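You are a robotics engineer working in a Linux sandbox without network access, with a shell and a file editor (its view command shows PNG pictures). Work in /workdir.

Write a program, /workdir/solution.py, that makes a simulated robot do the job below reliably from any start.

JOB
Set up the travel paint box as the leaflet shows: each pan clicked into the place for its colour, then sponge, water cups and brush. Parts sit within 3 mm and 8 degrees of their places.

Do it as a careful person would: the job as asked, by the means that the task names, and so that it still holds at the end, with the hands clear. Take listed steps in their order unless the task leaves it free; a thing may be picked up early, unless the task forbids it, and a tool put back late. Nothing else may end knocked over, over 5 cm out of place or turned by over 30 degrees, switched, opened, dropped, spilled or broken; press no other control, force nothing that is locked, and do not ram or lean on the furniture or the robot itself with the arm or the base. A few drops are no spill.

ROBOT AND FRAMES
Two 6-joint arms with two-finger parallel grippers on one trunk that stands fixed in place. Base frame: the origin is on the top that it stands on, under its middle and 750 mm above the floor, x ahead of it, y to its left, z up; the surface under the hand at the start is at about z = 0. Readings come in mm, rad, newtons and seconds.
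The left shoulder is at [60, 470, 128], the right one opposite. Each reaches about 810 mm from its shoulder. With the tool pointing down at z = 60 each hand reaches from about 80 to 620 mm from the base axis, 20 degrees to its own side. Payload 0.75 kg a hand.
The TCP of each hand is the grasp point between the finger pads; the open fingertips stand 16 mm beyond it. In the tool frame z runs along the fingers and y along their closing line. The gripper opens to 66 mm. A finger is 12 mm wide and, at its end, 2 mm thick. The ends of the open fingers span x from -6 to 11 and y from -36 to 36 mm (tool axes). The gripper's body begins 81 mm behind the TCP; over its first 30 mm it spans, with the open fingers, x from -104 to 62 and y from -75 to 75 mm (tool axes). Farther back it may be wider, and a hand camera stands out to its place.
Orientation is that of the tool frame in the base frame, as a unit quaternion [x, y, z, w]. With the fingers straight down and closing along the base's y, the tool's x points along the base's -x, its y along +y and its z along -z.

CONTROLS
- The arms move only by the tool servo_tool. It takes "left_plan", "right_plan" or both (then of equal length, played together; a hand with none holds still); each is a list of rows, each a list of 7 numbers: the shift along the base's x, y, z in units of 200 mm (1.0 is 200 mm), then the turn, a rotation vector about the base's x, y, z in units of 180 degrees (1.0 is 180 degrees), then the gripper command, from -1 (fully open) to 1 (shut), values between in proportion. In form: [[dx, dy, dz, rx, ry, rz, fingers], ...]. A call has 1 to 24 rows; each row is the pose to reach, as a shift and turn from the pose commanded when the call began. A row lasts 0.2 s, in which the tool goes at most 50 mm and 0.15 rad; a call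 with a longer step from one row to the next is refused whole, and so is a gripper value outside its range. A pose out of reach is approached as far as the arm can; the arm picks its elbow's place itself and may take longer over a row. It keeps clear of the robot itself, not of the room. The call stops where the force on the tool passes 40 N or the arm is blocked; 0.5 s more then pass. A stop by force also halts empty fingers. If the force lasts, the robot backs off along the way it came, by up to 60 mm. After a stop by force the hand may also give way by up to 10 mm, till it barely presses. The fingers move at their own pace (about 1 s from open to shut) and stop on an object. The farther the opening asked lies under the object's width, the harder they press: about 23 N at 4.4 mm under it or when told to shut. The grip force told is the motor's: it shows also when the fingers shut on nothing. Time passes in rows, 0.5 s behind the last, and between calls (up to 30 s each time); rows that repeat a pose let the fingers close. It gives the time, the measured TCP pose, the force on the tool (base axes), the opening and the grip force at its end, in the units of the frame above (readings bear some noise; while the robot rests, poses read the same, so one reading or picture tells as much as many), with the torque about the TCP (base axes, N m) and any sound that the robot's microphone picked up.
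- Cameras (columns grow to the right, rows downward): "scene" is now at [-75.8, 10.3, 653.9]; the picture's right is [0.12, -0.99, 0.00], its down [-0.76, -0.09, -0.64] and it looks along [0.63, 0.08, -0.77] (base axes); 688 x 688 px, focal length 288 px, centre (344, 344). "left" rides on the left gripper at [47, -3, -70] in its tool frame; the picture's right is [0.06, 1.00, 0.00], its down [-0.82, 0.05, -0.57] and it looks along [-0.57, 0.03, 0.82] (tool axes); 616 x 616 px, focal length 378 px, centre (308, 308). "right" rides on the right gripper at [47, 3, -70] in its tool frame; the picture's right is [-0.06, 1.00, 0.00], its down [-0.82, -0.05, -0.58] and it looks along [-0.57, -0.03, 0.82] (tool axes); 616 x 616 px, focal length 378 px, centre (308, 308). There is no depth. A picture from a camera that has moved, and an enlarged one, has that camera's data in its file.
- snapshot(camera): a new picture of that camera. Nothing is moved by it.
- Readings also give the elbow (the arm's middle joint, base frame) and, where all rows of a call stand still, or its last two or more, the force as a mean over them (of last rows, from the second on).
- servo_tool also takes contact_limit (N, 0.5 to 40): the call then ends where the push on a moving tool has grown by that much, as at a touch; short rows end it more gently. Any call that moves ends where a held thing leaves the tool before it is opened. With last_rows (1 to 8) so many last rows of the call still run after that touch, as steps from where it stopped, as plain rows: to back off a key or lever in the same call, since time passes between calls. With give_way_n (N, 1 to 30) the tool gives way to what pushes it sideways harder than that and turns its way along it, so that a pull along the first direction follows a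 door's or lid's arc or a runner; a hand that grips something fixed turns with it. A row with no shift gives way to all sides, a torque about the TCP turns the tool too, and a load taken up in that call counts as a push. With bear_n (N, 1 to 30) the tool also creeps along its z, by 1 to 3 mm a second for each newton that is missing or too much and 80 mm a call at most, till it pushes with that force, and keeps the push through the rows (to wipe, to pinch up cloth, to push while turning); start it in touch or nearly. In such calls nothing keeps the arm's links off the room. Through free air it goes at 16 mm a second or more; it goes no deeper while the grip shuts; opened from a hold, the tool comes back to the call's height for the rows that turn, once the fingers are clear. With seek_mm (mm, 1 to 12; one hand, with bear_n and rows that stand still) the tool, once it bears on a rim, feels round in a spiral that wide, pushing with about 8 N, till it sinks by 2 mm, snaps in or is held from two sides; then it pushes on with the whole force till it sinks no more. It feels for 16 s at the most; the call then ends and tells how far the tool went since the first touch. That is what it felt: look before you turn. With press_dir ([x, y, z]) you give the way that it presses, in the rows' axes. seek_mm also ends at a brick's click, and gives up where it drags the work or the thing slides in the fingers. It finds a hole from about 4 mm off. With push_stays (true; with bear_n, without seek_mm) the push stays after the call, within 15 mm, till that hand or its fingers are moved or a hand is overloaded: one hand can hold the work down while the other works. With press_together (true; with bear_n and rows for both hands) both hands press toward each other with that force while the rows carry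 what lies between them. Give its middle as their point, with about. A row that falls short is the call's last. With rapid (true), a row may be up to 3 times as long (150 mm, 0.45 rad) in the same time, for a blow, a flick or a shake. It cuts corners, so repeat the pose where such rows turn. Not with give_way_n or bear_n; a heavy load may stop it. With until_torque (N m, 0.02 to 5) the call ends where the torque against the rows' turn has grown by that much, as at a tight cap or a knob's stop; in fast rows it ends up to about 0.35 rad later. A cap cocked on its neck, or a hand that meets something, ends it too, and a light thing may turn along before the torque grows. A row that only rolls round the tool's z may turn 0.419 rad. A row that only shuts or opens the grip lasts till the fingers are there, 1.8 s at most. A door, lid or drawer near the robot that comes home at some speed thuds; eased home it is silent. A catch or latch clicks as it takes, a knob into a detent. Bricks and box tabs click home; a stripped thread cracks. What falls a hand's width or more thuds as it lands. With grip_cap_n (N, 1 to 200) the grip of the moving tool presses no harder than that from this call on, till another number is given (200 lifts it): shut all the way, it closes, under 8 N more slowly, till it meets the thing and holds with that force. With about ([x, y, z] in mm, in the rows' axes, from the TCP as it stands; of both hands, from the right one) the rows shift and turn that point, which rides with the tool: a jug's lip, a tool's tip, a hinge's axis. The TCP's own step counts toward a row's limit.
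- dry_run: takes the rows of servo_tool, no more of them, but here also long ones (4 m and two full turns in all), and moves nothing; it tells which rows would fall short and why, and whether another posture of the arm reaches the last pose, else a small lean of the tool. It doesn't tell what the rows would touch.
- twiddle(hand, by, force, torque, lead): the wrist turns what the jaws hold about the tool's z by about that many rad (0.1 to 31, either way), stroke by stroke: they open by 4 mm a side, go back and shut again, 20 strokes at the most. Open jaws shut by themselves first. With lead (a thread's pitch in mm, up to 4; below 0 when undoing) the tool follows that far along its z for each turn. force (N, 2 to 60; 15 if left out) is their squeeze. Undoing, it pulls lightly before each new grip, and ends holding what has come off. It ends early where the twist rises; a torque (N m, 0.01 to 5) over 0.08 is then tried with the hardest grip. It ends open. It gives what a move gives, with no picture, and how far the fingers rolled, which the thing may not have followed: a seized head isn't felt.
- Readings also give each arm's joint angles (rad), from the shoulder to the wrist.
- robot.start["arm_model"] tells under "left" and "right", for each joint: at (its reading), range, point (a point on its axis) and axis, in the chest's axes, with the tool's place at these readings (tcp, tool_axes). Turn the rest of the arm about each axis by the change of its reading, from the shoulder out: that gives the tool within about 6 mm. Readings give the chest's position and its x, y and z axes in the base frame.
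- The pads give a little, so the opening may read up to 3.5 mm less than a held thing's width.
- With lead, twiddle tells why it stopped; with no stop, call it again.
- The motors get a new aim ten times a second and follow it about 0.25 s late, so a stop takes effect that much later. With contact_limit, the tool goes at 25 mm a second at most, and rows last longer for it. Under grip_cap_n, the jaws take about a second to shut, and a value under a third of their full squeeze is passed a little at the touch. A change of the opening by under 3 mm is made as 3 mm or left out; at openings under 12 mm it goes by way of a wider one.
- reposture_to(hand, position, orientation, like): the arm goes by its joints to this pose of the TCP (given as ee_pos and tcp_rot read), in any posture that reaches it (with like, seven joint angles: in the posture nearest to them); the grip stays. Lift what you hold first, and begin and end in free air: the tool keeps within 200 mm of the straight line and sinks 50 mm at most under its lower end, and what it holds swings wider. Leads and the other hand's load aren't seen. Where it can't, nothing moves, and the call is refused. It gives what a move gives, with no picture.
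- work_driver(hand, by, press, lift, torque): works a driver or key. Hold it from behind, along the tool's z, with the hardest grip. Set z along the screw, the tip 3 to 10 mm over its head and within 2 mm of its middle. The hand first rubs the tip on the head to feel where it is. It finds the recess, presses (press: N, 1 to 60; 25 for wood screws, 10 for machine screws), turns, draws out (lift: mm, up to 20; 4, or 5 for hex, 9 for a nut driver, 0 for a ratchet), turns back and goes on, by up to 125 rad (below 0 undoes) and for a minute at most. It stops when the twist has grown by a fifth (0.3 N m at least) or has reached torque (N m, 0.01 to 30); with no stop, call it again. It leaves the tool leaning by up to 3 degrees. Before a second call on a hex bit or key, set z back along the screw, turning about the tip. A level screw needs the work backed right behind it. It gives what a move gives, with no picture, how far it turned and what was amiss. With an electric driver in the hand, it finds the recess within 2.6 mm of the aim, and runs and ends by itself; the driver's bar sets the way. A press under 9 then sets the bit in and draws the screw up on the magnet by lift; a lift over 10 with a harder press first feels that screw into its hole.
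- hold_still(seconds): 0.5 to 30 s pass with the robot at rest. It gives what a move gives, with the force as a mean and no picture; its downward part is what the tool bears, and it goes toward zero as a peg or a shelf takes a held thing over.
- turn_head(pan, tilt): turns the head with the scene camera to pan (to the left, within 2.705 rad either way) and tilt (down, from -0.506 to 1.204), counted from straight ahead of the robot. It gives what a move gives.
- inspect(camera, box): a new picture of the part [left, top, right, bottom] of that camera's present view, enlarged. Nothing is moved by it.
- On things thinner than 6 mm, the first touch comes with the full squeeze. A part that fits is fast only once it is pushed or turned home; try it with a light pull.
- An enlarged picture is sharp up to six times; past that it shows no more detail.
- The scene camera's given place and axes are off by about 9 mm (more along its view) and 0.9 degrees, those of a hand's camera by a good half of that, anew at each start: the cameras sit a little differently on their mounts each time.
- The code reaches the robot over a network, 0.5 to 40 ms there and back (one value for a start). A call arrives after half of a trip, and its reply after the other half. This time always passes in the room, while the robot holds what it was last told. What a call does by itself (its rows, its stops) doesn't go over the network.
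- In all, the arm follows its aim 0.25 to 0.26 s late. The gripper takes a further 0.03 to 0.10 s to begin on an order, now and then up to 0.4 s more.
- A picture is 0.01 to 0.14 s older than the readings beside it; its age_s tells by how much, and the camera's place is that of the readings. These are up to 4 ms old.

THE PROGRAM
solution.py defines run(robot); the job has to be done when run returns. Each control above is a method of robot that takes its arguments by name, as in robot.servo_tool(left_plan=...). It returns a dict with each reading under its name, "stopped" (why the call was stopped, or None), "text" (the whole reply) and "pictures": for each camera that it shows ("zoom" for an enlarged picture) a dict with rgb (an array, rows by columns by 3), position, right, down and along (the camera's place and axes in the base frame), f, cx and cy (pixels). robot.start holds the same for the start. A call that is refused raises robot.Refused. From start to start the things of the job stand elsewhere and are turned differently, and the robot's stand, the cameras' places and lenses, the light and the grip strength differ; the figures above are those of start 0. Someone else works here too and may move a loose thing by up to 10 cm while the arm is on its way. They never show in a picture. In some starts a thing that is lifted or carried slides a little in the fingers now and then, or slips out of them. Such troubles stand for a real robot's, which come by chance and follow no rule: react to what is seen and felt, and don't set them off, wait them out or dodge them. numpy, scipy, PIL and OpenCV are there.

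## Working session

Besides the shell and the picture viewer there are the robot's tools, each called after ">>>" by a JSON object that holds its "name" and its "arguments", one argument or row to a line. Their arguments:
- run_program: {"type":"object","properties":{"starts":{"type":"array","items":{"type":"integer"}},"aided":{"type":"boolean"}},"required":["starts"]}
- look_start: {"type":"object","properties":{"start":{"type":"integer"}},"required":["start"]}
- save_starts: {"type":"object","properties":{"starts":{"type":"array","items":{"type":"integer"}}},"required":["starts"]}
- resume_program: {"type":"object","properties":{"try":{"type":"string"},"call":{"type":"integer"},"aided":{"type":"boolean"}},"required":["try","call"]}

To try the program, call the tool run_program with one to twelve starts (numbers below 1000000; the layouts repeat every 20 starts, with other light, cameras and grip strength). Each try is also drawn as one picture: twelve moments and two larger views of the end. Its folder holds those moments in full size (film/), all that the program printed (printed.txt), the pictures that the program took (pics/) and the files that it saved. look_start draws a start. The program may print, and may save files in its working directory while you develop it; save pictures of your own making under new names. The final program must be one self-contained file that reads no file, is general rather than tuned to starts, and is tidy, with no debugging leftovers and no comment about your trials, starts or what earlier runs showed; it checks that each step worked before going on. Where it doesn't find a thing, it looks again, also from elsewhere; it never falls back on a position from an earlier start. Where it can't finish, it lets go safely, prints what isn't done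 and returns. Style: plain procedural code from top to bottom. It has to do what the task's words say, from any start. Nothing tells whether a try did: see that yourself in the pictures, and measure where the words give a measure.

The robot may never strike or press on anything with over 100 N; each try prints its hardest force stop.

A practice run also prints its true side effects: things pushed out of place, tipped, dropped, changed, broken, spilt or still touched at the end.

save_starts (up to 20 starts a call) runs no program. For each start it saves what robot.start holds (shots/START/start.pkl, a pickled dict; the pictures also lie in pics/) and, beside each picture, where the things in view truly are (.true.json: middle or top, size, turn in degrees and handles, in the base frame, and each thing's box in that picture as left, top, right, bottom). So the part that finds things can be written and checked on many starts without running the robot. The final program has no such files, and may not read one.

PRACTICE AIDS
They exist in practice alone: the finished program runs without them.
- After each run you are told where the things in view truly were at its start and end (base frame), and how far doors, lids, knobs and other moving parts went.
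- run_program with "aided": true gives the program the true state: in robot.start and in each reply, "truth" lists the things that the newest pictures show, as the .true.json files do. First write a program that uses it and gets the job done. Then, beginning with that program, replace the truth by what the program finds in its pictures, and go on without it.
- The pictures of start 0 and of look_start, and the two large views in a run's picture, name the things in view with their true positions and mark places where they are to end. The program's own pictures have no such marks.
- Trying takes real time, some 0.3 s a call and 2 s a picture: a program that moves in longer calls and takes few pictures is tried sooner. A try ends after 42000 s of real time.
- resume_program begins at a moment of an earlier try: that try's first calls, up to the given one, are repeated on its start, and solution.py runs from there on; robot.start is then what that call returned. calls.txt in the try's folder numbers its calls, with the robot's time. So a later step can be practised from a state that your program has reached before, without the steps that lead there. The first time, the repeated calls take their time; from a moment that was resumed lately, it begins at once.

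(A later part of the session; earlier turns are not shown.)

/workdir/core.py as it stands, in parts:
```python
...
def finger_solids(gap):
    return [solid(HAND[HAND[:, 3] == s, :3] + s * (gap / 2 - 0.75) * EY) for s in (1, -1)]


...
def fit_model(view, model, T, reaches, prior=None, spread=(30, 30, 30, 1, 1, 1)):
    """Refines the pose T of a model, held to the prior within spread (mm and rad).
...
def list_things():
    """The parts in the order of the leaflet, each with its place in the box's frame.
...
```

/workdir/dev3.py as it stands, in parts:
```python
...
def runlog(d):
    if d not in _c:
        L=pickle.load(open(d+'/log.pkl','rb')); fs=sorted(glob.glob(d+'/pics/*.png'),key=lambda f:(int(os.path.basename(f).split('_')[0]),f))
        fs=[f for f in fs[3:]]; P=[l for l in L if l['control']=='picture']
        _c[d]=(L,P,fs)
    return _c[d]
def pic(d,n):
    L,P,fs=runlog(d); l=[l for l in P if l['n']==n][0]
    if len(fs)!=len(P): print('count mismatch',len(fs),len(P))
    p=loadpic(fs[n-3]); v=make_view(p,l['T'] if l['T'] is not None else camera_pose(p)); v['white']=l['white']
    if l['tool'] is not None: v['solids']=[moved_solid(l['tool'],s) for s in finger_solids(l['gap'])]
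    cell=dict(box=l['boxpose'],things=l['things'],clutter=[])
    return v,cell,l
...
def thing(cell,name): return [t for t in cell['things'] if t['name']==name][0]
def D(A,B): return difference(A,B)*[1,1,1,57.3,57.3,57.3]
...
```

```bash
cd /workdir && cat > t_low.py <<'EOF'
import re,glob,sys,numpy as np
np.set_printoptions(linewidth=200,suppress=True,precision=1)
rows={}
num=lambda s:[float(x) for x in re.findall(r'-?\d+\.\d*',s)]
for d in sorted(sum([glob.glob('runs/%s_*'%r) for r in sys.argv[1:]],[])):
    L=open(d+'/trace.txt').read().split('\n'); name=None
    for i,l in enumerate(L):
        m=re.match(r'  PICK (.*) (left|right) w.* final',l)
        if m: name=m.group(1); n=0; hs=[]
        elif 'PICK' in l: name=None
        if name and 'held pic' in l:
            n+=1; hs.append(num(l.split('[')[1].split(']')[0]) if '[' in l else [np.nan]*6)
            if n==2:
                mv=[x for x in L[i:i+4] if ' move ' in x]
                if not mv: continue
                v=num(mv[0]); k='sponge' if name=='sponge' else 'cup' if 'cup' in name else 'brush' if name=='brush' else 'pan'
                rows.setdefault(k,[]).append((v[2]-1.5,v[8],hs[0][2],hs[1][2]))
for k,r in rows.items():
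    r=np.array(r); print(k,len(r)); 
    for j,n in enumerate(('miss z','Fz','held z 1','held z 2')): print('   ',n,np.nanpercentile(r[:,j],[0,5,25,50,75,95,100]))
EOF
python t_low.py 019 020
cat > t_sp2.py <<'EOF'
from dev3 import *
import re
res={}
for d in sorted(glob.glob('runs/019_*')+glob.glob('runs/020_*')):
    L,P,fs=runlog(d)
    H=[l for l in P if 'move' in l and l['move']['width']==16 and l['move']['final']][:2]
    out=[]
    for l in H:
        v,cell,_=pic(d,l['n']); th=thing(cell,'sponge'); m=l['move']; meant=m['meant']; gap=l['gap']
        for extra in (0.5,1.0,1.5,2.0):
            squash=np.abs(meant[1,:3])*(1-(gap+extra)/16); model=np.c_[th['model'][:,:3]*(1-squash),th['model'][:,3:]]
            view=dict(v,T=l['mount'],solids=finger_solids(gap)); grain=2.6
            T,share,ln=max([fit_model(view,model,T0,grain*np.array([2,1.2,.7,.4,.3]),meant,(3,.4,3,.02,.3,.02)) for T0 in (meant,l['held'])],key=merit)
            res.setdefault(extra,[]).append(np.r_[D(T,meant)[[0,2,4]],share,gap]); out.append('%5.1f %5.1f %.2f'%(*D(T,meant)[[0,2]],share))
    print(d[-2:],gap,' | '.join(out))
for e,r in res.items(): print(e,np.mean(r,0),np.std(r,0))
EOF
export OMP_NUM_THREADS=1 OPENBLAS_NUM_THREADS=1; timeout 500 python t_sp2.py
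```

```text
pan 219
    miss z [-1.5 -0.9  0.4  0.8  1.2  3.3  4.5]
    Fz [ 2.1  5.2  7.9 10.2 12.2 14.6 16.9]
    held z 1 [-3.8 -2.3 -1.2 -0.8 -0.2  1.   2.4]
    held z 2 [-3.5 -2.3 -1.3 -0.7 -0.1  1.1  2.4]
sponge 18
    miss z [-0.9  0.2  1.1  1.4  1.9  2.6  3.3]
    Fz [ 4.9  6.2  7.6  8.6  9.5 10.8 10.8]
    held z 1 [-5.3 -4.4 -3.3 -2.4 -1.7  0.2  2.4]
    held z 2 [-4.5 -4.2 -3.2 -2.4 -1.2  0.2  1.4]
cup 37
    miss z [-1.2 -0.4 -0.2  0.1  0.3  2.3  5.6]
    Fz [ 2.6  5.4  6.4  7.4  8.5 10.1 10.4]
    held z 1 [-3.5 -3.3 -2.4 -1.8 -1.5 -0.6 -0.4]
    held z 2 [-3.6 -3.3 -2.5 -1.9 -1.5 -0.8 -0.5]
brush 21
    miss z [-2.1 -2.  -1.5 -1.3 -0.3  2.3  2.4]
    Fz [ 0.6  1.2  1.7  2.5  5.6  9.3 11. ]
    held z 1 [-4.6 -3.2 -2.4 -1.9 -1.2  0.5  2.7]
    held z 2 [-3.4 -3.2 -1.8 -1.4 -0.4  1.1  2.5]
50 12.0   0.0  -4.1 0.93 |   0.1  -3.3 0.93 |   0.2  -1.9 0.89 |   0.6  -1.0 0.85 |   1.7  -4.5 0.94 |   1.6  -3.4 0.92 |   1.3  -2.2 0.89 |   1.6  -3.3 0.92
51 12.5   1.8  -3.9 0.97 |   2.1  -2.3 0.89 |   1.9  -0.8 0.88 |   1.6   0.7 0.90 |   1.9  -3.4 0.96 |   1.9  -1.7 0.90 |   1.5  -0.2 0.85 |   1.1   1.3 0.89
52 12.6  -0.3  -0.2 0.95 |  -0.4   1.1 0.87 |  -0.3   2.2 0.84 |  -0.1   3.0 0.84 |  -0.3  -0.0 0.95 |  -0.4   1.3 0.90 |  -0.3   2.4 0.84 |  -0.1   3.1 0.91
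53 12.2  -0.6  -2.2 0.92 |  -0.5  -1.0 0.86 |  -0.1   0.5 0.89 |  -0.7   2.3 0.90 |   1.2  -1.8 0.90 |   0.7   0.1 0.86 |   0.3   1.8 0.83 |   1.7   2.1 0.83
54 11.5  -1.6  -0.6 0.96 |  -0.7  -0.8 0.86 |  -2.1  -1.1 0.87 |  -1.3  -0.5 0.87 |  -1.6  -0.4 0.93 |  -0.5  -0.9 0.82 |  -1.9  -0.4 0.81 |  -0.3  -1.0 0.66
55 12.4   1.9  -3.1 0.93 |   2.0  -2.5 0.85 |   2.0  -1.4 0.89 |   1.6   0.0 0.93 |   2.0  -2.8 0.95 |   2.0  -1.2 0.88 |   1.6   0.3 0.92 |   2.3   1.3 0.78
56 12.1  -0.6  -1.3 0.93 |  -0.8   0.3 0.93 |  -0.5   1.6 0.88 |   0.0  -2.8 0.92 |  -0.8  -1.6 0.92 |  -0.8  -0.0 0.93 |  -1.3   1.6 0.89 |  -1.1   2.8 0.86
57 12.2   0.2  -3.2 0.94 |   0.4  -1.6 0.91 |   0.5  -0.1 0.88 |   0.5  -1.2 0.88 |   0.2  -3.3 0.92 |   0.3  -1.7 0.92 |   0.5  -0.3 0.91 |   0.0   1.1 0.91
58 12.5   1.3  -3.1 0.95 |   1.5  -1.7 0.92 |   1.7  -0.2 0.90 |   1.6  -1.4 0.91 |   1.4  -2.9 0.95 |   1.5  -1.5 0.93 |   1.6  -0.0 0.92 |   2.1   0.8 0.93
59 12.2  -2.5   2.4 0.95 |  -1.2   0.4 0.89 |   0.1  -2.0 0.83 |  -1.2   0.4 0.78 |  -1.8   1.4 0.94 |  -0.8   0.4 0.84 |  -2.2   2.1 0.86 |  -1.8   1.4 0.86
60 12.7  -0.3  -2.1 0.92 |  -0.5  -0.5 0.90 |  -0.8   1.0 0.86 |  -0.3  -2.3 0.90 |   0.3  -1.9 0.90 |  -0.0  -0.4 0.90 |  -0.3   1.1 0.86 |  -0.5   2.2 0.81
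61 12.5  -0.5  -2.5 0.90 |  -0.3  -1.3 0.85 |  -0.1   0.1 0.87 |   0.4   1.4 0.85 |   0.4  -2.2 0.89 |   0.5  -0.6 0.84 |   0.2   0.5 0.88 |  -0.1   1.9 0.90
62 11.6  -0.5  -2.0 0.92 |  -0.3  -0.6 0.85 |   0.0   0.7 0.77 |  -0.4   2.2 0.83 |   0.1  -1.0 0.92 |   0.5   0.5 0.86 |   0.0   2.0 0.84 |  -0.3   3.4 0.85
63 12.5   1.6  -1.6 0.93 |   1.3  -0.1 0.91 |  -0.8   2.0 0.91 |  -0.4  -2.3 0.94 |   0.0  -1.0 0.95 |  -0.4   0.6 0.93 |  -0.8   2.1 0.88 |   0.6   2.5 0.82
65 12.5   2.8  -5.3 0.92 |   3.1  -3.9 0.91 |   0.9  -1.9 0.90 |   0.7  -0.5 0.87 |   3.5  -3.8 0.90 |  -0.4  -1.2 0.91 |  -0.8   0.2 0.88 |  -1.1   1.5 0.82
78 12.2   1.6  -3.3 0.90 |   1.5  -1.7 0.83 |   1.3  -0.9 0.90 |   1.8   0.4 0.86 |   0.8  -2.6 0.90 |   1.9  -1.6 0.86 |   1.6  -0.1 0.84 |   1.4   1.0 0.90
80 12.5  -0.5  -1.9 0.94 |  -0.3  -0.8 0.85 |  -0.2  -0.3 0.85 |  -0.5   0.7 0.90 |   1.3  -2.6 0.92 |   1.0  -0.9 0.88 |   0.6   0.8 0.87 |   0.3   2.2 0.84
98 12.6   1.5  -4.3 0.91 |   1.7  -2.8 0.84 |   1.3  -1.0 0.80 |   1.1   0.1 0.82 |   1.8  -4.1 0.92 |   1.6  -2.3 0.86 |   1.3  -0.7 0.83 |   2.5  -0.1 0.83
0.5 [ 0.49 -2.24 -0.66  0.93 12.29] [1.34 1.6  1.93 0.02 0.32]
1.0 [ 0.52 -1.04 -3.68  0.88 12.29] [1.1  1.25 1.86 0.03 0.32]
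1.5 [ 0.22  0.21 -5.83  0.87 12.29] [1.12 1.3  3.04 0.03 0.32]
2.0 [ 0.37  0.65 -7.67  0.86 12.29] [1.1  1.71 3.93 0.05 0.32]
```

```bash
cd /workdir && export OMP_NUM_THREADS=1 && python dev3.py 020_start80 126 127 131 132
```

```text
(no output)
```

View /tmp/v.png

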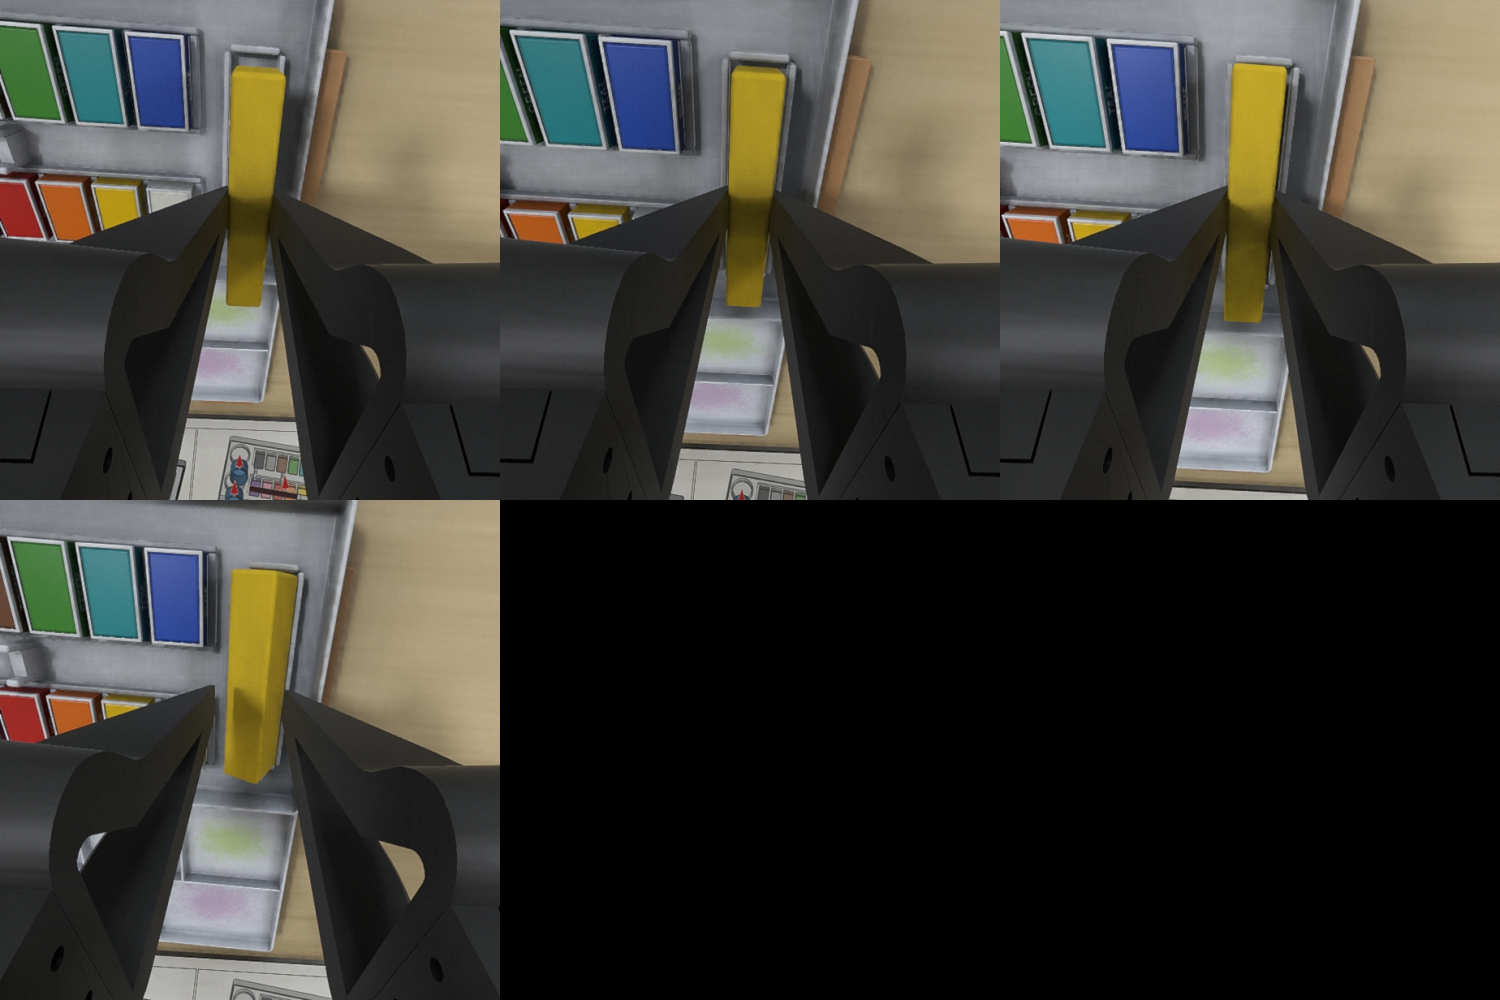

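```bash
cd /workdir && cat > t_low.py <<'EOF'
import re,glob,sys,numpy as np
from core import list_things
np.set_printoptions(linewidth=200,suppress=True,precision=1)
rows={}; PL={t['name']:t['place'][:3,3] for t in list_things()}
num=lambda s:[float(x) for x in re.findall(r'-?\d+\.\d*',s)]
for d in sorted(sum([glob.glob('runs/%s_*'%r) for r in sys.argv[1:]],[])):
    L=open(d+'/trace.txt').read().split('\n'); name=None
    for i,l in enumerate(L):
        m=re.match(r'  PICK (.*) (left|right) w.* final',l)
        if m: name=m.group(1); n=0; hs=[]
        elif 'PICK' in l: name=None
        if name and 'held pic' in l:
            n+=1; hs.append(num(l.split('[')[1].split(']')[0]) if '[' in l else [np.nan]*6)
            if n==2:
                mv=[x for x in L[i:i+4] if ' move ' in x]; bx=[x for x in L[i:i+4] if ' box [' in x]
                if not mv or not bx: continue
                v=num(mv[0]); k='sponge' if name=='sponge' else 'cup' if 'cup' in name else 'brush' if name=='brush' else 'pan'
                b=np.array(num(bx[0])[:6]); dz=b[2]+np.cross(np.radians(b[3:]),PL[name])[2]
                rows.setdefault(k,[]).append((v[2]-1.5,v[2]-1.5+dz,v[2]-1.5+dz/2,v[2]-1.5+dz-hs[1][2],v[8],dz,hs[1][2]))
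for k,r in rows.items():
    r=np.array(r); print(k,len(r)); 
    for j,n in enumerate(('miss z','flat  ','half  ','flat, no held','Fz    ','dz    ','held z')): print('   ',n,np.nanpercentile(r[:,j],[0,5,25,50,75,95,100]))
EOF
python t_low.py 019 020; for d in runs/019_* runs/020_*; do awk -v d=$d '/PICK .* final/{n=0; name=$2} /held pic/{n++} n>=3&&/held pic/{c[name]=n} END{for(k in c) printf "%s %s %d; ", substr(d,15), k, c[k]}' $d/trace.txt; done
```

```text
pan 217
    miss z [-1.5 -0.9  0.4  0.8  1.2  3.3  4.5]
    flat   [-0.6  0.   1.1  1.6  2.   4.   5.3]
    half   [-1.  -0.4  0.8  1.2  1.5  3.8  4.9]
    flat, no held [-1.6 -0.6  1.4  2.5  3.3  5.3  8.8]
    Fz     [ 2.1  5.2  7.9 10.2 12.2 14.6 16.9]
    dz     [-0.6  0.   0.5  0.8  1.1  1.5  1.9]
    held z [-3.5 -2.3 -1.3 -0.8 -0.1  1.   2.4]
sponge 18
    miss z [-0.9  0.2  1.1  1.4  1.9  2.6  3.3]
    flat   [-1.6 -1.  -0.4  0.2  0.6  1.3  1.3]
    half   [-0.6 -0.2  0.2  0.8  1.2  2.   2.3]
    flat, no held [-0.2 -0.1  0.9  2.   3.5  5.1  5.1]
    Fz     [ 4.9  6.2  7.6  8.6  9.5 10.8 10.8]
    dz     [-2.1 -2.  -1.6 -1.4 -1.2 -0.6  1.8]
    held z [-4.5 -4.2 -3.2 -2.4 -1.2  0.2  1.4]
cup 36
    miss z [-1.2 -0.4 -0.2  0.1  0.3  1.2  3.6]
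    flat   [-0.4  0.   0.7  0.9  1.4  5.4  8.5]
    half   [-0.1  0.1  0.3  0.5  0.7  3.9  4.1]
    flat, no held [ 0.8  1.5  2.1  2.8  3.9  7.3 11. ]
    Fz     [ 2.6  5.4  6.4  7.3  8.4 10.1 10.4]
    dz     [-0.7 -0.2  0.5  0.9  1.2  4.2  8.8]
    held z [-3.6 -3.3 -2.5 -1.9 -1.5 -0.8 -0.5]
brush 21
    miss z [-2.1 -2.  -1.5 -1.3 -0.3  2.3  2.4]
    flat   [-2.  -1.5 -0.6  0.1  0.5  2.4  3.5]
    half   [-2.1 -1.7 -1.2 -0.6  0.1  2.2  3. ]
    flat, no held [-1.  -0.8 -0.   0.5  1.8  4.6  6.9]
    Fz     [ 0.6  1.2  1.7  2.5  5.6  9.3 11. ]
    dz     [-0.3  0.1  0.4  0.8  1.1  1.6  3.9]
    held z [-3.4 -3.2 -1.8 -1.4 -0.4  1.1  2.5]
50 pink 3; 50 green 3; 51 orange 3; 51 brown 3; 51 grey 3; 51 yellow 4; 52 brown 4; 52 purple 3; 53 orange 3; 53 white 3; 54 grey 3; 54 yellow 3; 54 pink 3; 54 blue 6; 55 orange 3; 55 red 3; 55 green 6; 56 orange 3; 56 white 5; 56 back 3; 56 black 4; 57 grey 3; 57 red 4; 57 white 3; 57 teal 3; 58 orange 3; 58 white 4; 58 brush 4; 59 orange 3; 59 brown 3; 59 red 3; 59 white 3; 59 back 3; 59 sponge 4; 59 black 4; 59 blue 3; 59 green 3; 59 teal 6; 60 orange 3; 60 red 4; 60 pink 3; 61 purple 3; 61 yellow 4; 61 pink 3; 61 brush 3; 61 teal 6; 62 orange 3; 62 white 4; 62 pink 3; 63 orange 3; 63 white 3; 63 back 3; 63 teal 3; 65 front 3; 65 white 4; 65 sponge 4; 65 black 3; 78 orange 3; 78 grey 5; 78 white 5; 78 back 3; 80 orange 3; 80 purple 3; 80 red 4; 80 pink 3; 80 sponge 6; 98 orange 3; 98 grey 5; 98 white 4; 
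```

```bash
cd /workdir && show(){ echo "=== $1 $2"; awk -v n="$2" '$0~"plan "n{f=1} f{print} $0~"INSTALL "n{exit}' runs/$1/trace.txt | grep -v "travel\|clutter" | sed 's/  */ /g' | cut -c1-140; }; show 020_start61 brush; show 020_start98 brush;  show 020_start60 brush; cat runs/019*/trace.txt runs/020*/trace.txt | awk '/ gap [0-9.]* ->/{ if ($2>0 && $4<$2-1.5) print}'
```

```text
=== 020_start61 brush
 plan brush cpu 0 call 409 t=848
 look pic 117 brush moved [ -0.6 -16.3 9.4 -3.6 -0. 0.7] at [466.6 -88.1 37.2] tilt 94 share 0.51 len 172 col 0.16
 look pic 118 brush NOT THERE share 0.48 len 233 col 0.16
 PICK brush FAILED
 box [-0.1 0. -0.2 -0. -0.1 -0. ] share 0.68 len 3392
identify pic 126 missing [] cpu 3
 plan brush cpu 0 call 423 t=863
 look pic 127 brush moved [-2.1 -4.9 -1.8 0.3 0. -0.1] at [465.1 -76.7 26.2] tilt 90 share 0.56 len 215 col 0.23
 gap 15.5 -> 16.3 0.1
 move True [-1.9 -1.9 -3.6 -0.5 0.4 0.3] F [-2.3 -1.4 0.8] z 40
 gap 15.5 -> 16.3 0.0
 move True [ 0.8 -0.4 -0.7 -0. 0.1 -0. ] F [ 0.3 -0.4 -2.5] z 70
 PICK brush FAILED
 plan brush cpu 0 call 429 t=878
 look pic 128 brush moved [ 1.3 -3. 0.3 -0.1 -0. 0.1] at [466.3 -79.7 26.5] tilt 90 share 0.54 len 204 col 0.15
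 gap 15.5 -> 16.3 0.0
 move True [-1.8 0.6 0.7 -0.1 -0.1 0.2] F [0.7 0.2 2.6] z 40
 gap 0 -> 8.1 10.3
 move True [ 0.8 0.5 -0.3 -0.2 -0.1 -0.1] F [ 1.9 1.5 -1.9] z 65
 PICK brush right w8 o15 tilt 30>30 final cost 9.4 gap 7.9
 held pic 129 [-1.1 0.1 2.7 0. -0.9 0. ] share 0.68 len 132 gap 7.9
 box [-0.8 -1.2 -0.2 0.3 0.1 0.1] share 0.74 len 1340
 move True [-1.4 0.7 -2.8 -0.3 -0. 0.1] F [-1.4 -2.7 0. ] z 54
 held pic 130 [-0.6 0.1 2.5 0.1 -1.2 0.1] share 0.59 len 132 gap 7.9
 box [-0.1 0.2 -0.3 0.3 0. -0.1] share 0.76 len 971
 move True [ 0.8 1.3 3.8 0.6 0.1 -0.1] F [-0.5 -1. 6. ] z 42
 move True [ 1.4 -1.1 -2.5 -0.2 0.1 -0.3] F [-0.3 0.6 -2.2] z 54
 held pic 131 [-1.4 0.1 1.8 0.1 -0.7 0.1] share 0.64 len 130 gap 7.9
 box [ 0.2 -0.2 0.1 0.4 0. -0.1] share 0.76 len 980
 move True [ 0.3 -0.5 2.9 0.1 -0.1 0.1] F [-0.8 -3.3 7.3] z 43
 gap 14.5 -> 14.1 0.0
 move True [ 1.5 -0.9 -2.7 -0.3 -0.1 -0.2] F [ 0.1 0.1 -2.2] z 76
 box [ 0.5 -0.1 0.2 0.4 0. -0.1] share 0.73 len 1409
 seated? brush False [ 0.5 4.7 -0. 0.7 0. -0.2] share 0.68 len 194 col 0.16
 look pic 132 brush moved [ 0.7 5. -1.4 1.5 -179.9 -2.6] at [290.5 147.6 30. ] tilt 89 share 0.54 len 204 col 0.16
 box [ 0.2 1.5 0.4 -0.3 0.5 -0.1] share 0.69 len 2027
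 seated? brush False [ 0.5 4.7 -0. -0.3 -0. -0.5] share 0.69 len 237 col 0.15
 look pic 133 brush moved [ 0.4 1.7 0.2 -1.7 0.4 -0.4] at [290.9 149.3 30.2] tilt 91 share 0.54 len 204 col 0.15
 plan brush cpu 0 call 452 t=921
 box [-0.3 0. 0.5 -0.6 0.1 0.2] share 0.77 len 1397
 seated? brush False [ 0.5 4.5 -0.1 0.8 0. -0.3] share 0.73 len 263 col 0.19
 look pic 134 brush moved [-0.4 -0.1 0. 0.9 -0.4 0.4] at [290.5 149.2 30.2] tilt 90 share 0.54 len 204 col 0.19
 gap 15.5 -> 15.8 0.0
 move True [ 0.4 0.1 -0.1 -0.1 0.1 -0.1] F [ 0.8 -0.4 1.9] z 44
 gap 0 -> 8.1 10.2
 move True [ 0.6 0.3 -1.2 0.2 -0. 0.1] F [ 0.2 -0.1 -3.1] z 69
 PICK brush left w8 o15 tilt 0>0 final cost 1.6 gap 8.1
 held pic 135 [ 0.6 0.1 -1.1 0. 0.4 -0.2] share 0.78 len 195 gap 8.1
 box [ 0.5 -0.3 0.8 -0.5 0.3 0.2] share 0.75 len 1196
 move True [-0. -0.1 0.5 0.2 -0.3 0. ] F [ 1.1 -0.1 1.8] z 54
 held pic 136 [ 0.6 0.2 -1.2 0. 0.5 -0.1] share 0.78 len 198 gap 8.1
 box [ 0.3 0.2 0.9 -0.2 0.2 -0.1] share 0.69 len 1050
 move True [-0.3 -0.1 0.1 -0. -0.1 0.2] F [ 0.6 -0.9 1.5] z 43
 gap 14.5 -> 14.1 0.0
 move True [-0. -0.3 0.3 0.1 0. 0. ] F [ 0.2 -0.6 -2.7] z 77
 box [ 0.1 -0.1 0.7 -0.5 0.2 -0. ] share 0.77 len 1367
 seated? brush True [-0.2 -0.7 -0. 0.9 0. 0. ] share 0.75 len 262 col 0.15
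 look pic 137 brush SEATED
== INSTALL brush True cpu 8 real 1053
=== 020_start98 brush
 plan brush cpu 0 call 461 t=989
 look pic 137 brush moved [-0.7 3.4 0.8 0.9 -0. -0.1] at [ 465.4 -121.9 28.6] tilt 89 share 0.68 len 236 col 0.21
 gap 15.5 -> 16.4 0.1
 move True [-0.5 0.7 -0.1 -0. 0. 0.3] F [0.6 0.7 1. ] z 42
 gap 0 -> 8.0 9.7
 move True [-0.1 0.5 0.5 -0.1 -0.2 0.4] F [-1.5 -1. -2.1] z 67
 PICK brush right w8 o15 tilt 11>10 final cost 3.0 gap 8.0
 held pic 138 [ 1.8 -0. -2.1 0. 0.4 0.2] share 0.80 len 164 gap 8.0
 box [ 0.2 -0.4 0.7 -0.2 -0. -0. ] share 0.74 len 1266
 move True [-0.2 -1.1 -1.9 -0.4 0.2 0.1] F [ 0.3 -1.7 0.9] z 54
 held pic 139 [-0.4 0. -0.4 0. 0.4 0.2] share 0.72 len 157 gap 8.0
 box [ 0.1 0.1 0.5 -0.5 -0.2 -0.1] share 0.70 len 977
 move True [-0.5 -0.4 0.4 -0.1 0.1 -0.2] F [-0.4 -0.6 2.5] z 43
 gap 14.5 -> 14.0 0.1
 move True [-0.6 -0. -0.4 -0.2 -0. 0. ] F [-1.4 -0.8 -2.6] z 78
 box [-0.2 -0.1 0.5 -0.4 -0.1 -0. ] share 0.74 len 1501
 seated? brush False [-0.2 -2.6 0. 1. -0. -0.6] share 0.77 len 242 col 0.22
 look pic 140 brush moved [ -0.1 -2.3 1.3 2. 179.9 0. ] at [292.6 90.4 30.3] tilt 89 share 0.68 len 236 col 0.22
 box [-0. 0.4 1. 0. -0.1 0.1] share 0.70 len 2006
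 seated? brush False [-0.1 -2.2 -0.1 -0.4 0. -0.9] share 0.62 len 258 col 0.09
 look pic 141 brush moved [ 0.1 0.7 0.4 -1. -0. -0.2] at [292.6 91.1 30.7] tilt 90 share 0.68 len 236 col 0.09
 plan brush cpu 0 call 480 t=1025
 box [-0. 0.1 1. -0.2 0.2 -0.1] share 0.78 len 1246
 seated? brush False [-0.2 -2.7 0. 1.1 -0. -0.6] share 0.71 len 278 col 0.18
 look pic 142 brush moved [-0.1 -0.4 0.1 1.3 0.3 0.3] at [292.6 90.7 30.9] tilt 89 share 0.68 len 236 col 0.18
 gap 15.5 -> 15.4 0.0
 move True [ 0.5 -0.1 -0.3 -0.1 0.1 -0.2] F [ 1.1 -1.5 2.1] z 44
 gap 0 -> 7.7 20.2
 move True [-1. -0.3 -0.6 -0.1 -0.1 -0.1] F [-0.9 0.3 -1.5] z 69
 PICK brush left w8 o15 tilt 1>0 final cost 1.7 gap 7.7
 held pic 143 [-0.4 0.2 -1.3 0. 0.8 -0.4] share 0.80 len 201 gap 7.7
 box [-0.6 0.2 1. -0.1 0. -0.1] share 0.78 len 1120
 move True [ 0.9 0.2 0.1 -0.2 0.1 0.2] F [ 0.7 -1.7 1.1] z 54
 held pic 144 [-1.3 0.2 -0.4 0. 0.6 -0.4] share 0.75 len 207 gap 7.7
 box [ 0.1 -0.2 1.2 -0.1 -0.1 0. ] share 0.77 len 1069
 move True [-0.4 0.5 0.1 -0. -0. 0.3] F [ 1.6 -1.6 5.6] z 43
 gap 14.5 -> 14.7 0.0
 move True [ 0. -0.4 -0.5 0.4 0.2 0. ] F [ 0.4 0.5 -2.7] z 78
 box [-0.2 -0.1 0.8 -0.1 0. 0. ] share 0.79 len 1275
 seated? brush True [-0.3 0.6 0. 1.1 -0. 0.4] share 0.71 len 276 col 0.18
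 look pic 145 brush SEATED
== INSTALL brush True cpu 3 real 1213
=== 020_start60 brush
 plan brush cpu 0 call 448 t=980
 look pic 133 brush moved [-0.8 2.4 0.4 0.8 0. -0.1] at [ 477.8 -120.7 28.2] tilt 90 share 0.64 len 236 col 0.20
 gap 15.5 -> 16.3 0.0
 move True [ 0. 1.7 -0. -0.1 0.3 0.2] F [ 1.7 -0.1 2.2] z 42
 gap 0 -> 8.1 9.8
 move True [ 0.9 0.1 0.3 -0.3 -0.1 0. ] F [-0.9 0.9 -2.1] z 67
 PICK brush right w8 o15 tilt 10>10 final cost 3.2 gap 8.1
 held pic 134 [-0.4 -0. -1.3 0. 0.3 0.2] share 0.76 len 160 gap 8.1
 box [ 0.3 -0.3 0.3 -0.3 -0.1 0.1] share 0.76 len 1279
 move True [ 0.7 -0.8 -0.2 0. 0.1 0.1] F [1.1 1. 1.3] z 54
 held pic 135 [-0.5 0.1 -0.8 0. -0. 0.2] share 0.72 len 157 gap 8.1
 box [-0.1 -0.2 0.4 -0.4 -0. 0. ] share 0.70 len 1006
 move True [-0.2 0.2 -0. -0.4 -0.2 -0.1] F [0.6 0.2 2. ] z 43
 gap 14.5 -> 14.0 0.2
 move True [-1.3 -1.3 -1.2 -0.2 0.3 -0.2] F [-0.3 -1. -1.3] z 76
 box [-0.2 0.6 0.2 -0.3 0. -0.1] share 0.73 len 1427
 seated? brush False [-0.1 -2. 0. 1.1 0. -0.1] share 0.73 len 240 col 0.22
 look pic 136 brush moved [ -0.3 -1.6 1.7 0.3 -179.7 -0. ] at [302. 91. 30.1] tilt 89 share 0.64 len 236 col 0.22
 box [ 0.1 0.2 0.5 0. -0.2 0. ] share 0.71 len 2009
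 seated? brush True [-0. -1.6 -0. -0.4 0. -0.5] share 0.63 len 248 col 0.12
 look pic 137 brush SEATED
== INSTALL brush True cpu 2 real 1169
        gap 22 -> 11.0 0.1
        gap 33 -> 13.0 0.1
```

```bash
cd /workdir && cat src/p7*.py; export OMP_NUM_THREADS=1 && python dev3.py 020_start61 117 118 127
```

```text
# ---------------------------------------------------------------- finding the parts

FREE = (10, 10, 10, 0.4, 0.4, 0.4)
RESTING = (10, 10, 1.0, 0.015, 0.015, 0.4)


def merit(fit):
    return (fit[1] - 0.4) * fit[2]


def fit_kind(view, kind, T, reaches, spread):
    """The best fit from T on; a pan is also tried as the white one and the other way up."""
    models = KINDS[kind]["models"]
    fit = fit_model(view, models[0], T, reaches, spread=spread)
    if kind != "pan":
        return fit
    return max([fit] + [fit_model(view, model, start @ pose(R), reaches[-3:], spread=spread)
                        for model, R, start in ((models[1], None, T), (models[0], DOWN, fit[0]), (models[1], DOWN, T))],
               key=merit)


def levelled(kind, T):
    """T turned by the least angle that lets such a thing lie flat."""
    up = T[2, :3]
    ways = np.array([EZ, unit(up * (1, 1, 0))]) if kind in ("cup", "brush") else np.eye(3)
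    way = ways[np.argmax(np.abs(ways @ up))]
    way = T[:3, :3] @ way * np.sign(way @ up)
    return pose(turn(unit(np.cross(way, EZ)) * np.arccos(min(way[2], 1))) @ T[:3, :3], T[:3, 3])


def come_to_rest(solids, view, kind, T):
    """T moved along the line of sight to where the thing touches what lies under it."""
    way = T[:3, 3] - view["T"][:3, 3]
    doubt = 0.025 * np.linalg.norm(way)
    steps = np.arange(-40, 40, 0.7)
    X = apply(T, KINDS[kind]["skin"]) + steps[:, None, None] * unit(way)
    solids = solids_near(solids, X[len(X) // 2], 42)
    gap, lower = least_clearance(solids, X), least_clearance(solids, X - 2 * EZ)
    misfit = np.minimum(gap, 0) ** 2 + np.maximum(lower + 2, 0) ** 2 + (steps / doubt) ** 2
    return shifted(T, unit(way) * steps[np.argmin(misfit)])


def seek_kind(view, solids, kind, centre, radius, guesses=()):
    """The best pose of such a thing within radius of centre, as seen, and how well it fits.

    Lying flat is likelier than leaning, the more so where there is nothing to lean on."""
    model, turns, grain = KINDS[kind]["models"][0], KINDS[kind]["turns"], KINDS[kind]["grain"]
    reaches = grain * np.array([2, 1.2, 0.7, 0.4])
    flat = turns[np.abs(turns[:, 2]).max(1) > 0.995]
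    leaning = [fit_model(view, model, T, reaches[:3], spread=FREE)
               for T in propose(view, model, turns, centre, radius, grain, 8) + list(guesses)]
    leaning = [fit_kind(view, kind, fit[0], reaches[1:], FREE) for fit in sorted(leaning, key=merit)[-3:]]
    fits = []
    for T in propose(view, model, flat, centre, radius, grain, 4) + [fit[0] for fit in leaning] + list(guesses):
        T = come_to_rest(solids, view, kind, levelled(kind, T))
        fits.append(fit_kind(view, kind, T, reaches, RESTING))
    for T, share, length in leaning:
        X = apply(come_to_rest(solids, view, kind, T), KINDS[kind]["skin"])
        propped = least_clearance(solids, X[X[:, 2] > X[:, 2].min() + 4]) < 3
        fits.append((T, share, length * (0.85 if propped else 0.5)))
    return max(fits, key=merit)


def white_of(cell, views):
    """The colour in which these views show the bare inside of the box's lid."""
    X = apply(cell["box"], [(x, y, -2) for x in range(80, 180, 12) for y in range(-105, -64, 8)])
    return np.median(np.vstack([sample(view["rgb"], project(view, X))[in_sight(view, X)] for view in views]), 0)


def colour_of(view, kind, T):
    """The colour of a thing, less the shade on its steep faces; NaN where a pan shows only its bare bottom."""
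    patches = KINDS[kind]["patches"]
    X, normals = apply(T, patches[:, :3]), patches[:, 3:] @ T[:3, :3].T
    to_eye = (unit(view["T"][:3, 3] - X) * normals).sum(1)
    if to_eye.max() < 0.3:
        return np.full(3, np.nan)
    shown = np.clip(to_eye - 0.2, 1e-6, 1) * (1.1 + normals[:, 2]) ** 2 * (in_sight(view, X) + 1e-6)
    rgb = sample(view["rgb"], project(view, X)) / (0.62 + 0.38 * np.clip(normals[:, 2:], 0, 1))
    order = np.argsort(rgb, 0)
    middle = np.argmax(np.cumsum(shown[order], 0) > shown.sum() / 2, 0)
    return np.take_along_axis(rgb, order, 0)[middle, range(3)] / view["white"]


def colour_misfit(rgb, name):
    """How far colours are from that of the named part; some shade or glare counts little."""
    shade, glare = (a.ravel() for a in np.meshgrid(np.arange(-0.6, 0.31, 0.1), (0, 0.1, 0.2, 0.3)))
    looks = np.log(np.outer(np.exp(shade), COLOURS[name]) + glare[:, None] + 0.06)
    misfits = np.linalg.norm(np.log(rgb[..., None, :] + 0.06) - looks, axis=-1) + 0.4 * np.abs(shade) + glare
    return np.nan_to_num(misfits.min(-1), nan=0.3)


def has_colour(view, thing, T):
    """Whether what lies at T has about the thing's colour, and not rather that of another pan."""
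    rgb = colour_of(view, thing["kind"], T)
    rivals = [name for row in ROWS for name in row] if thing["kind"] == "pan" else [thing["name"]]
    return colour_misfit(rgb, thing["name"]) < min(0.8, 0.2 + min(colour_misfit(rgb, name) for name in rivals))


def busy_spots(view):
    """Where the view has edges in more than one direction: the places, and how much so, busiest first."""
    shrink = min(1.0, 1.15 * view["T"][2, 3] / view["f"])
    small = cv2.resize(view["rgb"], None, fx=shrink, fy=shrink, interpolation=cv2.INTER_AREA)
    small = cv2.GaussianBlur(np.log(small + 20), (0, 0), 0.8)
    gx, gy = cv2.Sobel(small, cv2.CV_32F, 1, 0), cv2.Sobel(small, cv2.CV_32F, 0, 1)
    power = (gx ** 2 + gy ** 2).sum(2)
    xx, xy, yy = (cv2.GaussianBlur((a * b).sum(2) / (power + 0.4), (0, 0), 7)
                  for a, b in ((gx, gx), (gx, gy), (gy, gy)))
    busy = (xx + yy) / 2 - np.hypot((xx - yy) / 2, xy)
    rows, columns = np.nonzero((busy == cv2.dilate(busy, np.ones((15, 15)))) & (busy > 0.07))
    order = np.argsort(-busy[rows, columns])
    return on_level(view, (np.c_[columns, rows][order] + 0.5) / shrink - 0.5, 20.0), busy[rows, columns][order]


def over_box(cell, X):
    local = apply(inverse(cell["box"]), X)
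    return (np.abs(local[..., 0] - 62) < 136) & (np.abs(local[..., 1]) < 132)


def open_spots(cell, view):
    """The busy spots of a view at which a part could lie, and how busy they are."""
    spots, busy = busy_spots(view)
    is_open = (least_clearance(ROBOT, spots[:, None]) > 8) & in_sight(view, spots + 12 * EZ)
    is_open &= (spots[:, 0] > 20) & (spots[:, 0] < 660) & (np.abs(spots[:, 1] - cell["box"][1, 3]) < 470)
    is_open &= ~over_box(cell, spots) | ("bare" in cell)
    return spots[is_open], busy[is_open]


def sight_things(cell, view, wanted, spots):
    """All at these spots that isn't known and looks like one of the wanted things, the best fit first."""
    solids = supports(cell) + [hull_of(thing) for thing in cell["things"] if thing["done"]]
    known = [hull_of(thing, 5) for thing in cell["things"] if thing["T"] is not None]
    looks = {(thing["kind"], thing["name"]) for thing in wanted}
    looks |= {("pan", "white") for thing in wanted if thing["kind"] == "pan"}
    sightings, around = [], np.array([(x, y, 0) for x in range(-14, 15, 4) for y in range(-14, 15, 4)])
    for spot in spots:
        if any(hides(planes, view["T"][:3, 3], spot[None] - 15 * EZ)[0] for planes in known):
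            continue
        nearby = sample(view["rgb"], project(view, spot + around)) / view["white"]
        for kind in sorted({kind for kind, name in looks if np.sort(colour_misfit(nearby, name))[2] < 0.22}):
            T, share, length = seek_kind(view, solids, kind, spot, np.abs(KINDS[kind]["hull"]).max() + 5)
            T = come_to_rest(solids, view, kind, T)
            colour = colour_of(view, kind, T)
            misfit = min(colour_misfit(colour, thing["name"]) for thing in wanted if thing["kind"] == kind)
            is_box = over_box(cell, T[:3, 3]) and not (
                "bare" in cell and np.abs(colour - colour_of(cell["bare"], kind, T)).max() > 0.12)
            if share > 0.55 and merit((T, share, length)) > 35 and misfit < 0.7 and not is_box:
                sightings.append({"kind": kind, "T": squared(kind, T), "colour": colour, "merit": merit((T, share, length))})
                if sightings[-1]["merit"] > 60:
                    known.append(hull_of(sightings[-1], 3))
    kept = []
    for sighting in sorted(sightings, key=lambda sighting: -sighting["merit"]):
        core = apply(sighting["T"], 0.5 * KINDS[sighting["kind"]]["skin"])
        if all(clearance(planes, core).min() > 0 for planes in other_solids(cell) + [hull_of(other) for other in kept]):
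            kept.append(sighting)
    return kept


def doubt_of(thing, sighting):
    """How unlikely it is that the sighting is this thing; the more so where it has been sought in vain."""
    if sighting["kind"] != thing["kind"]:
        return 9.0
    in_vain = sum(np.linalg.norm(spot - sighting["T"][:3, 3]) < 25 for spot in thing["missed_at"])
    return colour_misfit(sighting["colour"], thing["name"]) + 6 / (sighting["merit"] - 20) + 0.12 * in_vain ** 2


def identify(cell, view, spots):
    """Gives a pose to each thing that lacks one and that the view shows at one of the spots."""
    wanted = [thing for thing in cell["things"] if thing["T"] is None]
    sightings = sight_things(cell, view, wanted, spots)
    doubts = [[doubt_of(thing, sighting) for sighting in sightings] + [0.6] * len(wanted) for thing in wanted]
    for i, j in zip(*linear_sum_assignment(np.reshape(doubts, (len(wanted), len(sightings) + len(wanted))))):
        if j < len(sightings):
            wanted[i]["T"] = sightings[j]["T"]


def notice_others(cell, view, thing, centre):
    """Renews the poses of other parts that have come to lie near centre since they were last seen."""
    others, spots = loose_things(cell, thing), open_spots(cell, view)[0]
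    is_close = np.linalg.norm((spots - centre)[:, :2], axis=1) < np.abs(KINDS[thing["kind"]]["hull"]).max() + 45
    for sighting in sight_things(cell, view, others, spots[is_close & ~over_box(cell, spots)]):
        doubts = [doubt_of(other, sighting) + 0.4 * (other["T"] is not None and not is_near(other["T"], sighting["T"], 120, 9))
                  for other in others]
        if sighting["merit"] > 60:
            others[np.argmin(doubts)]["T"] = sighting["T"]
```

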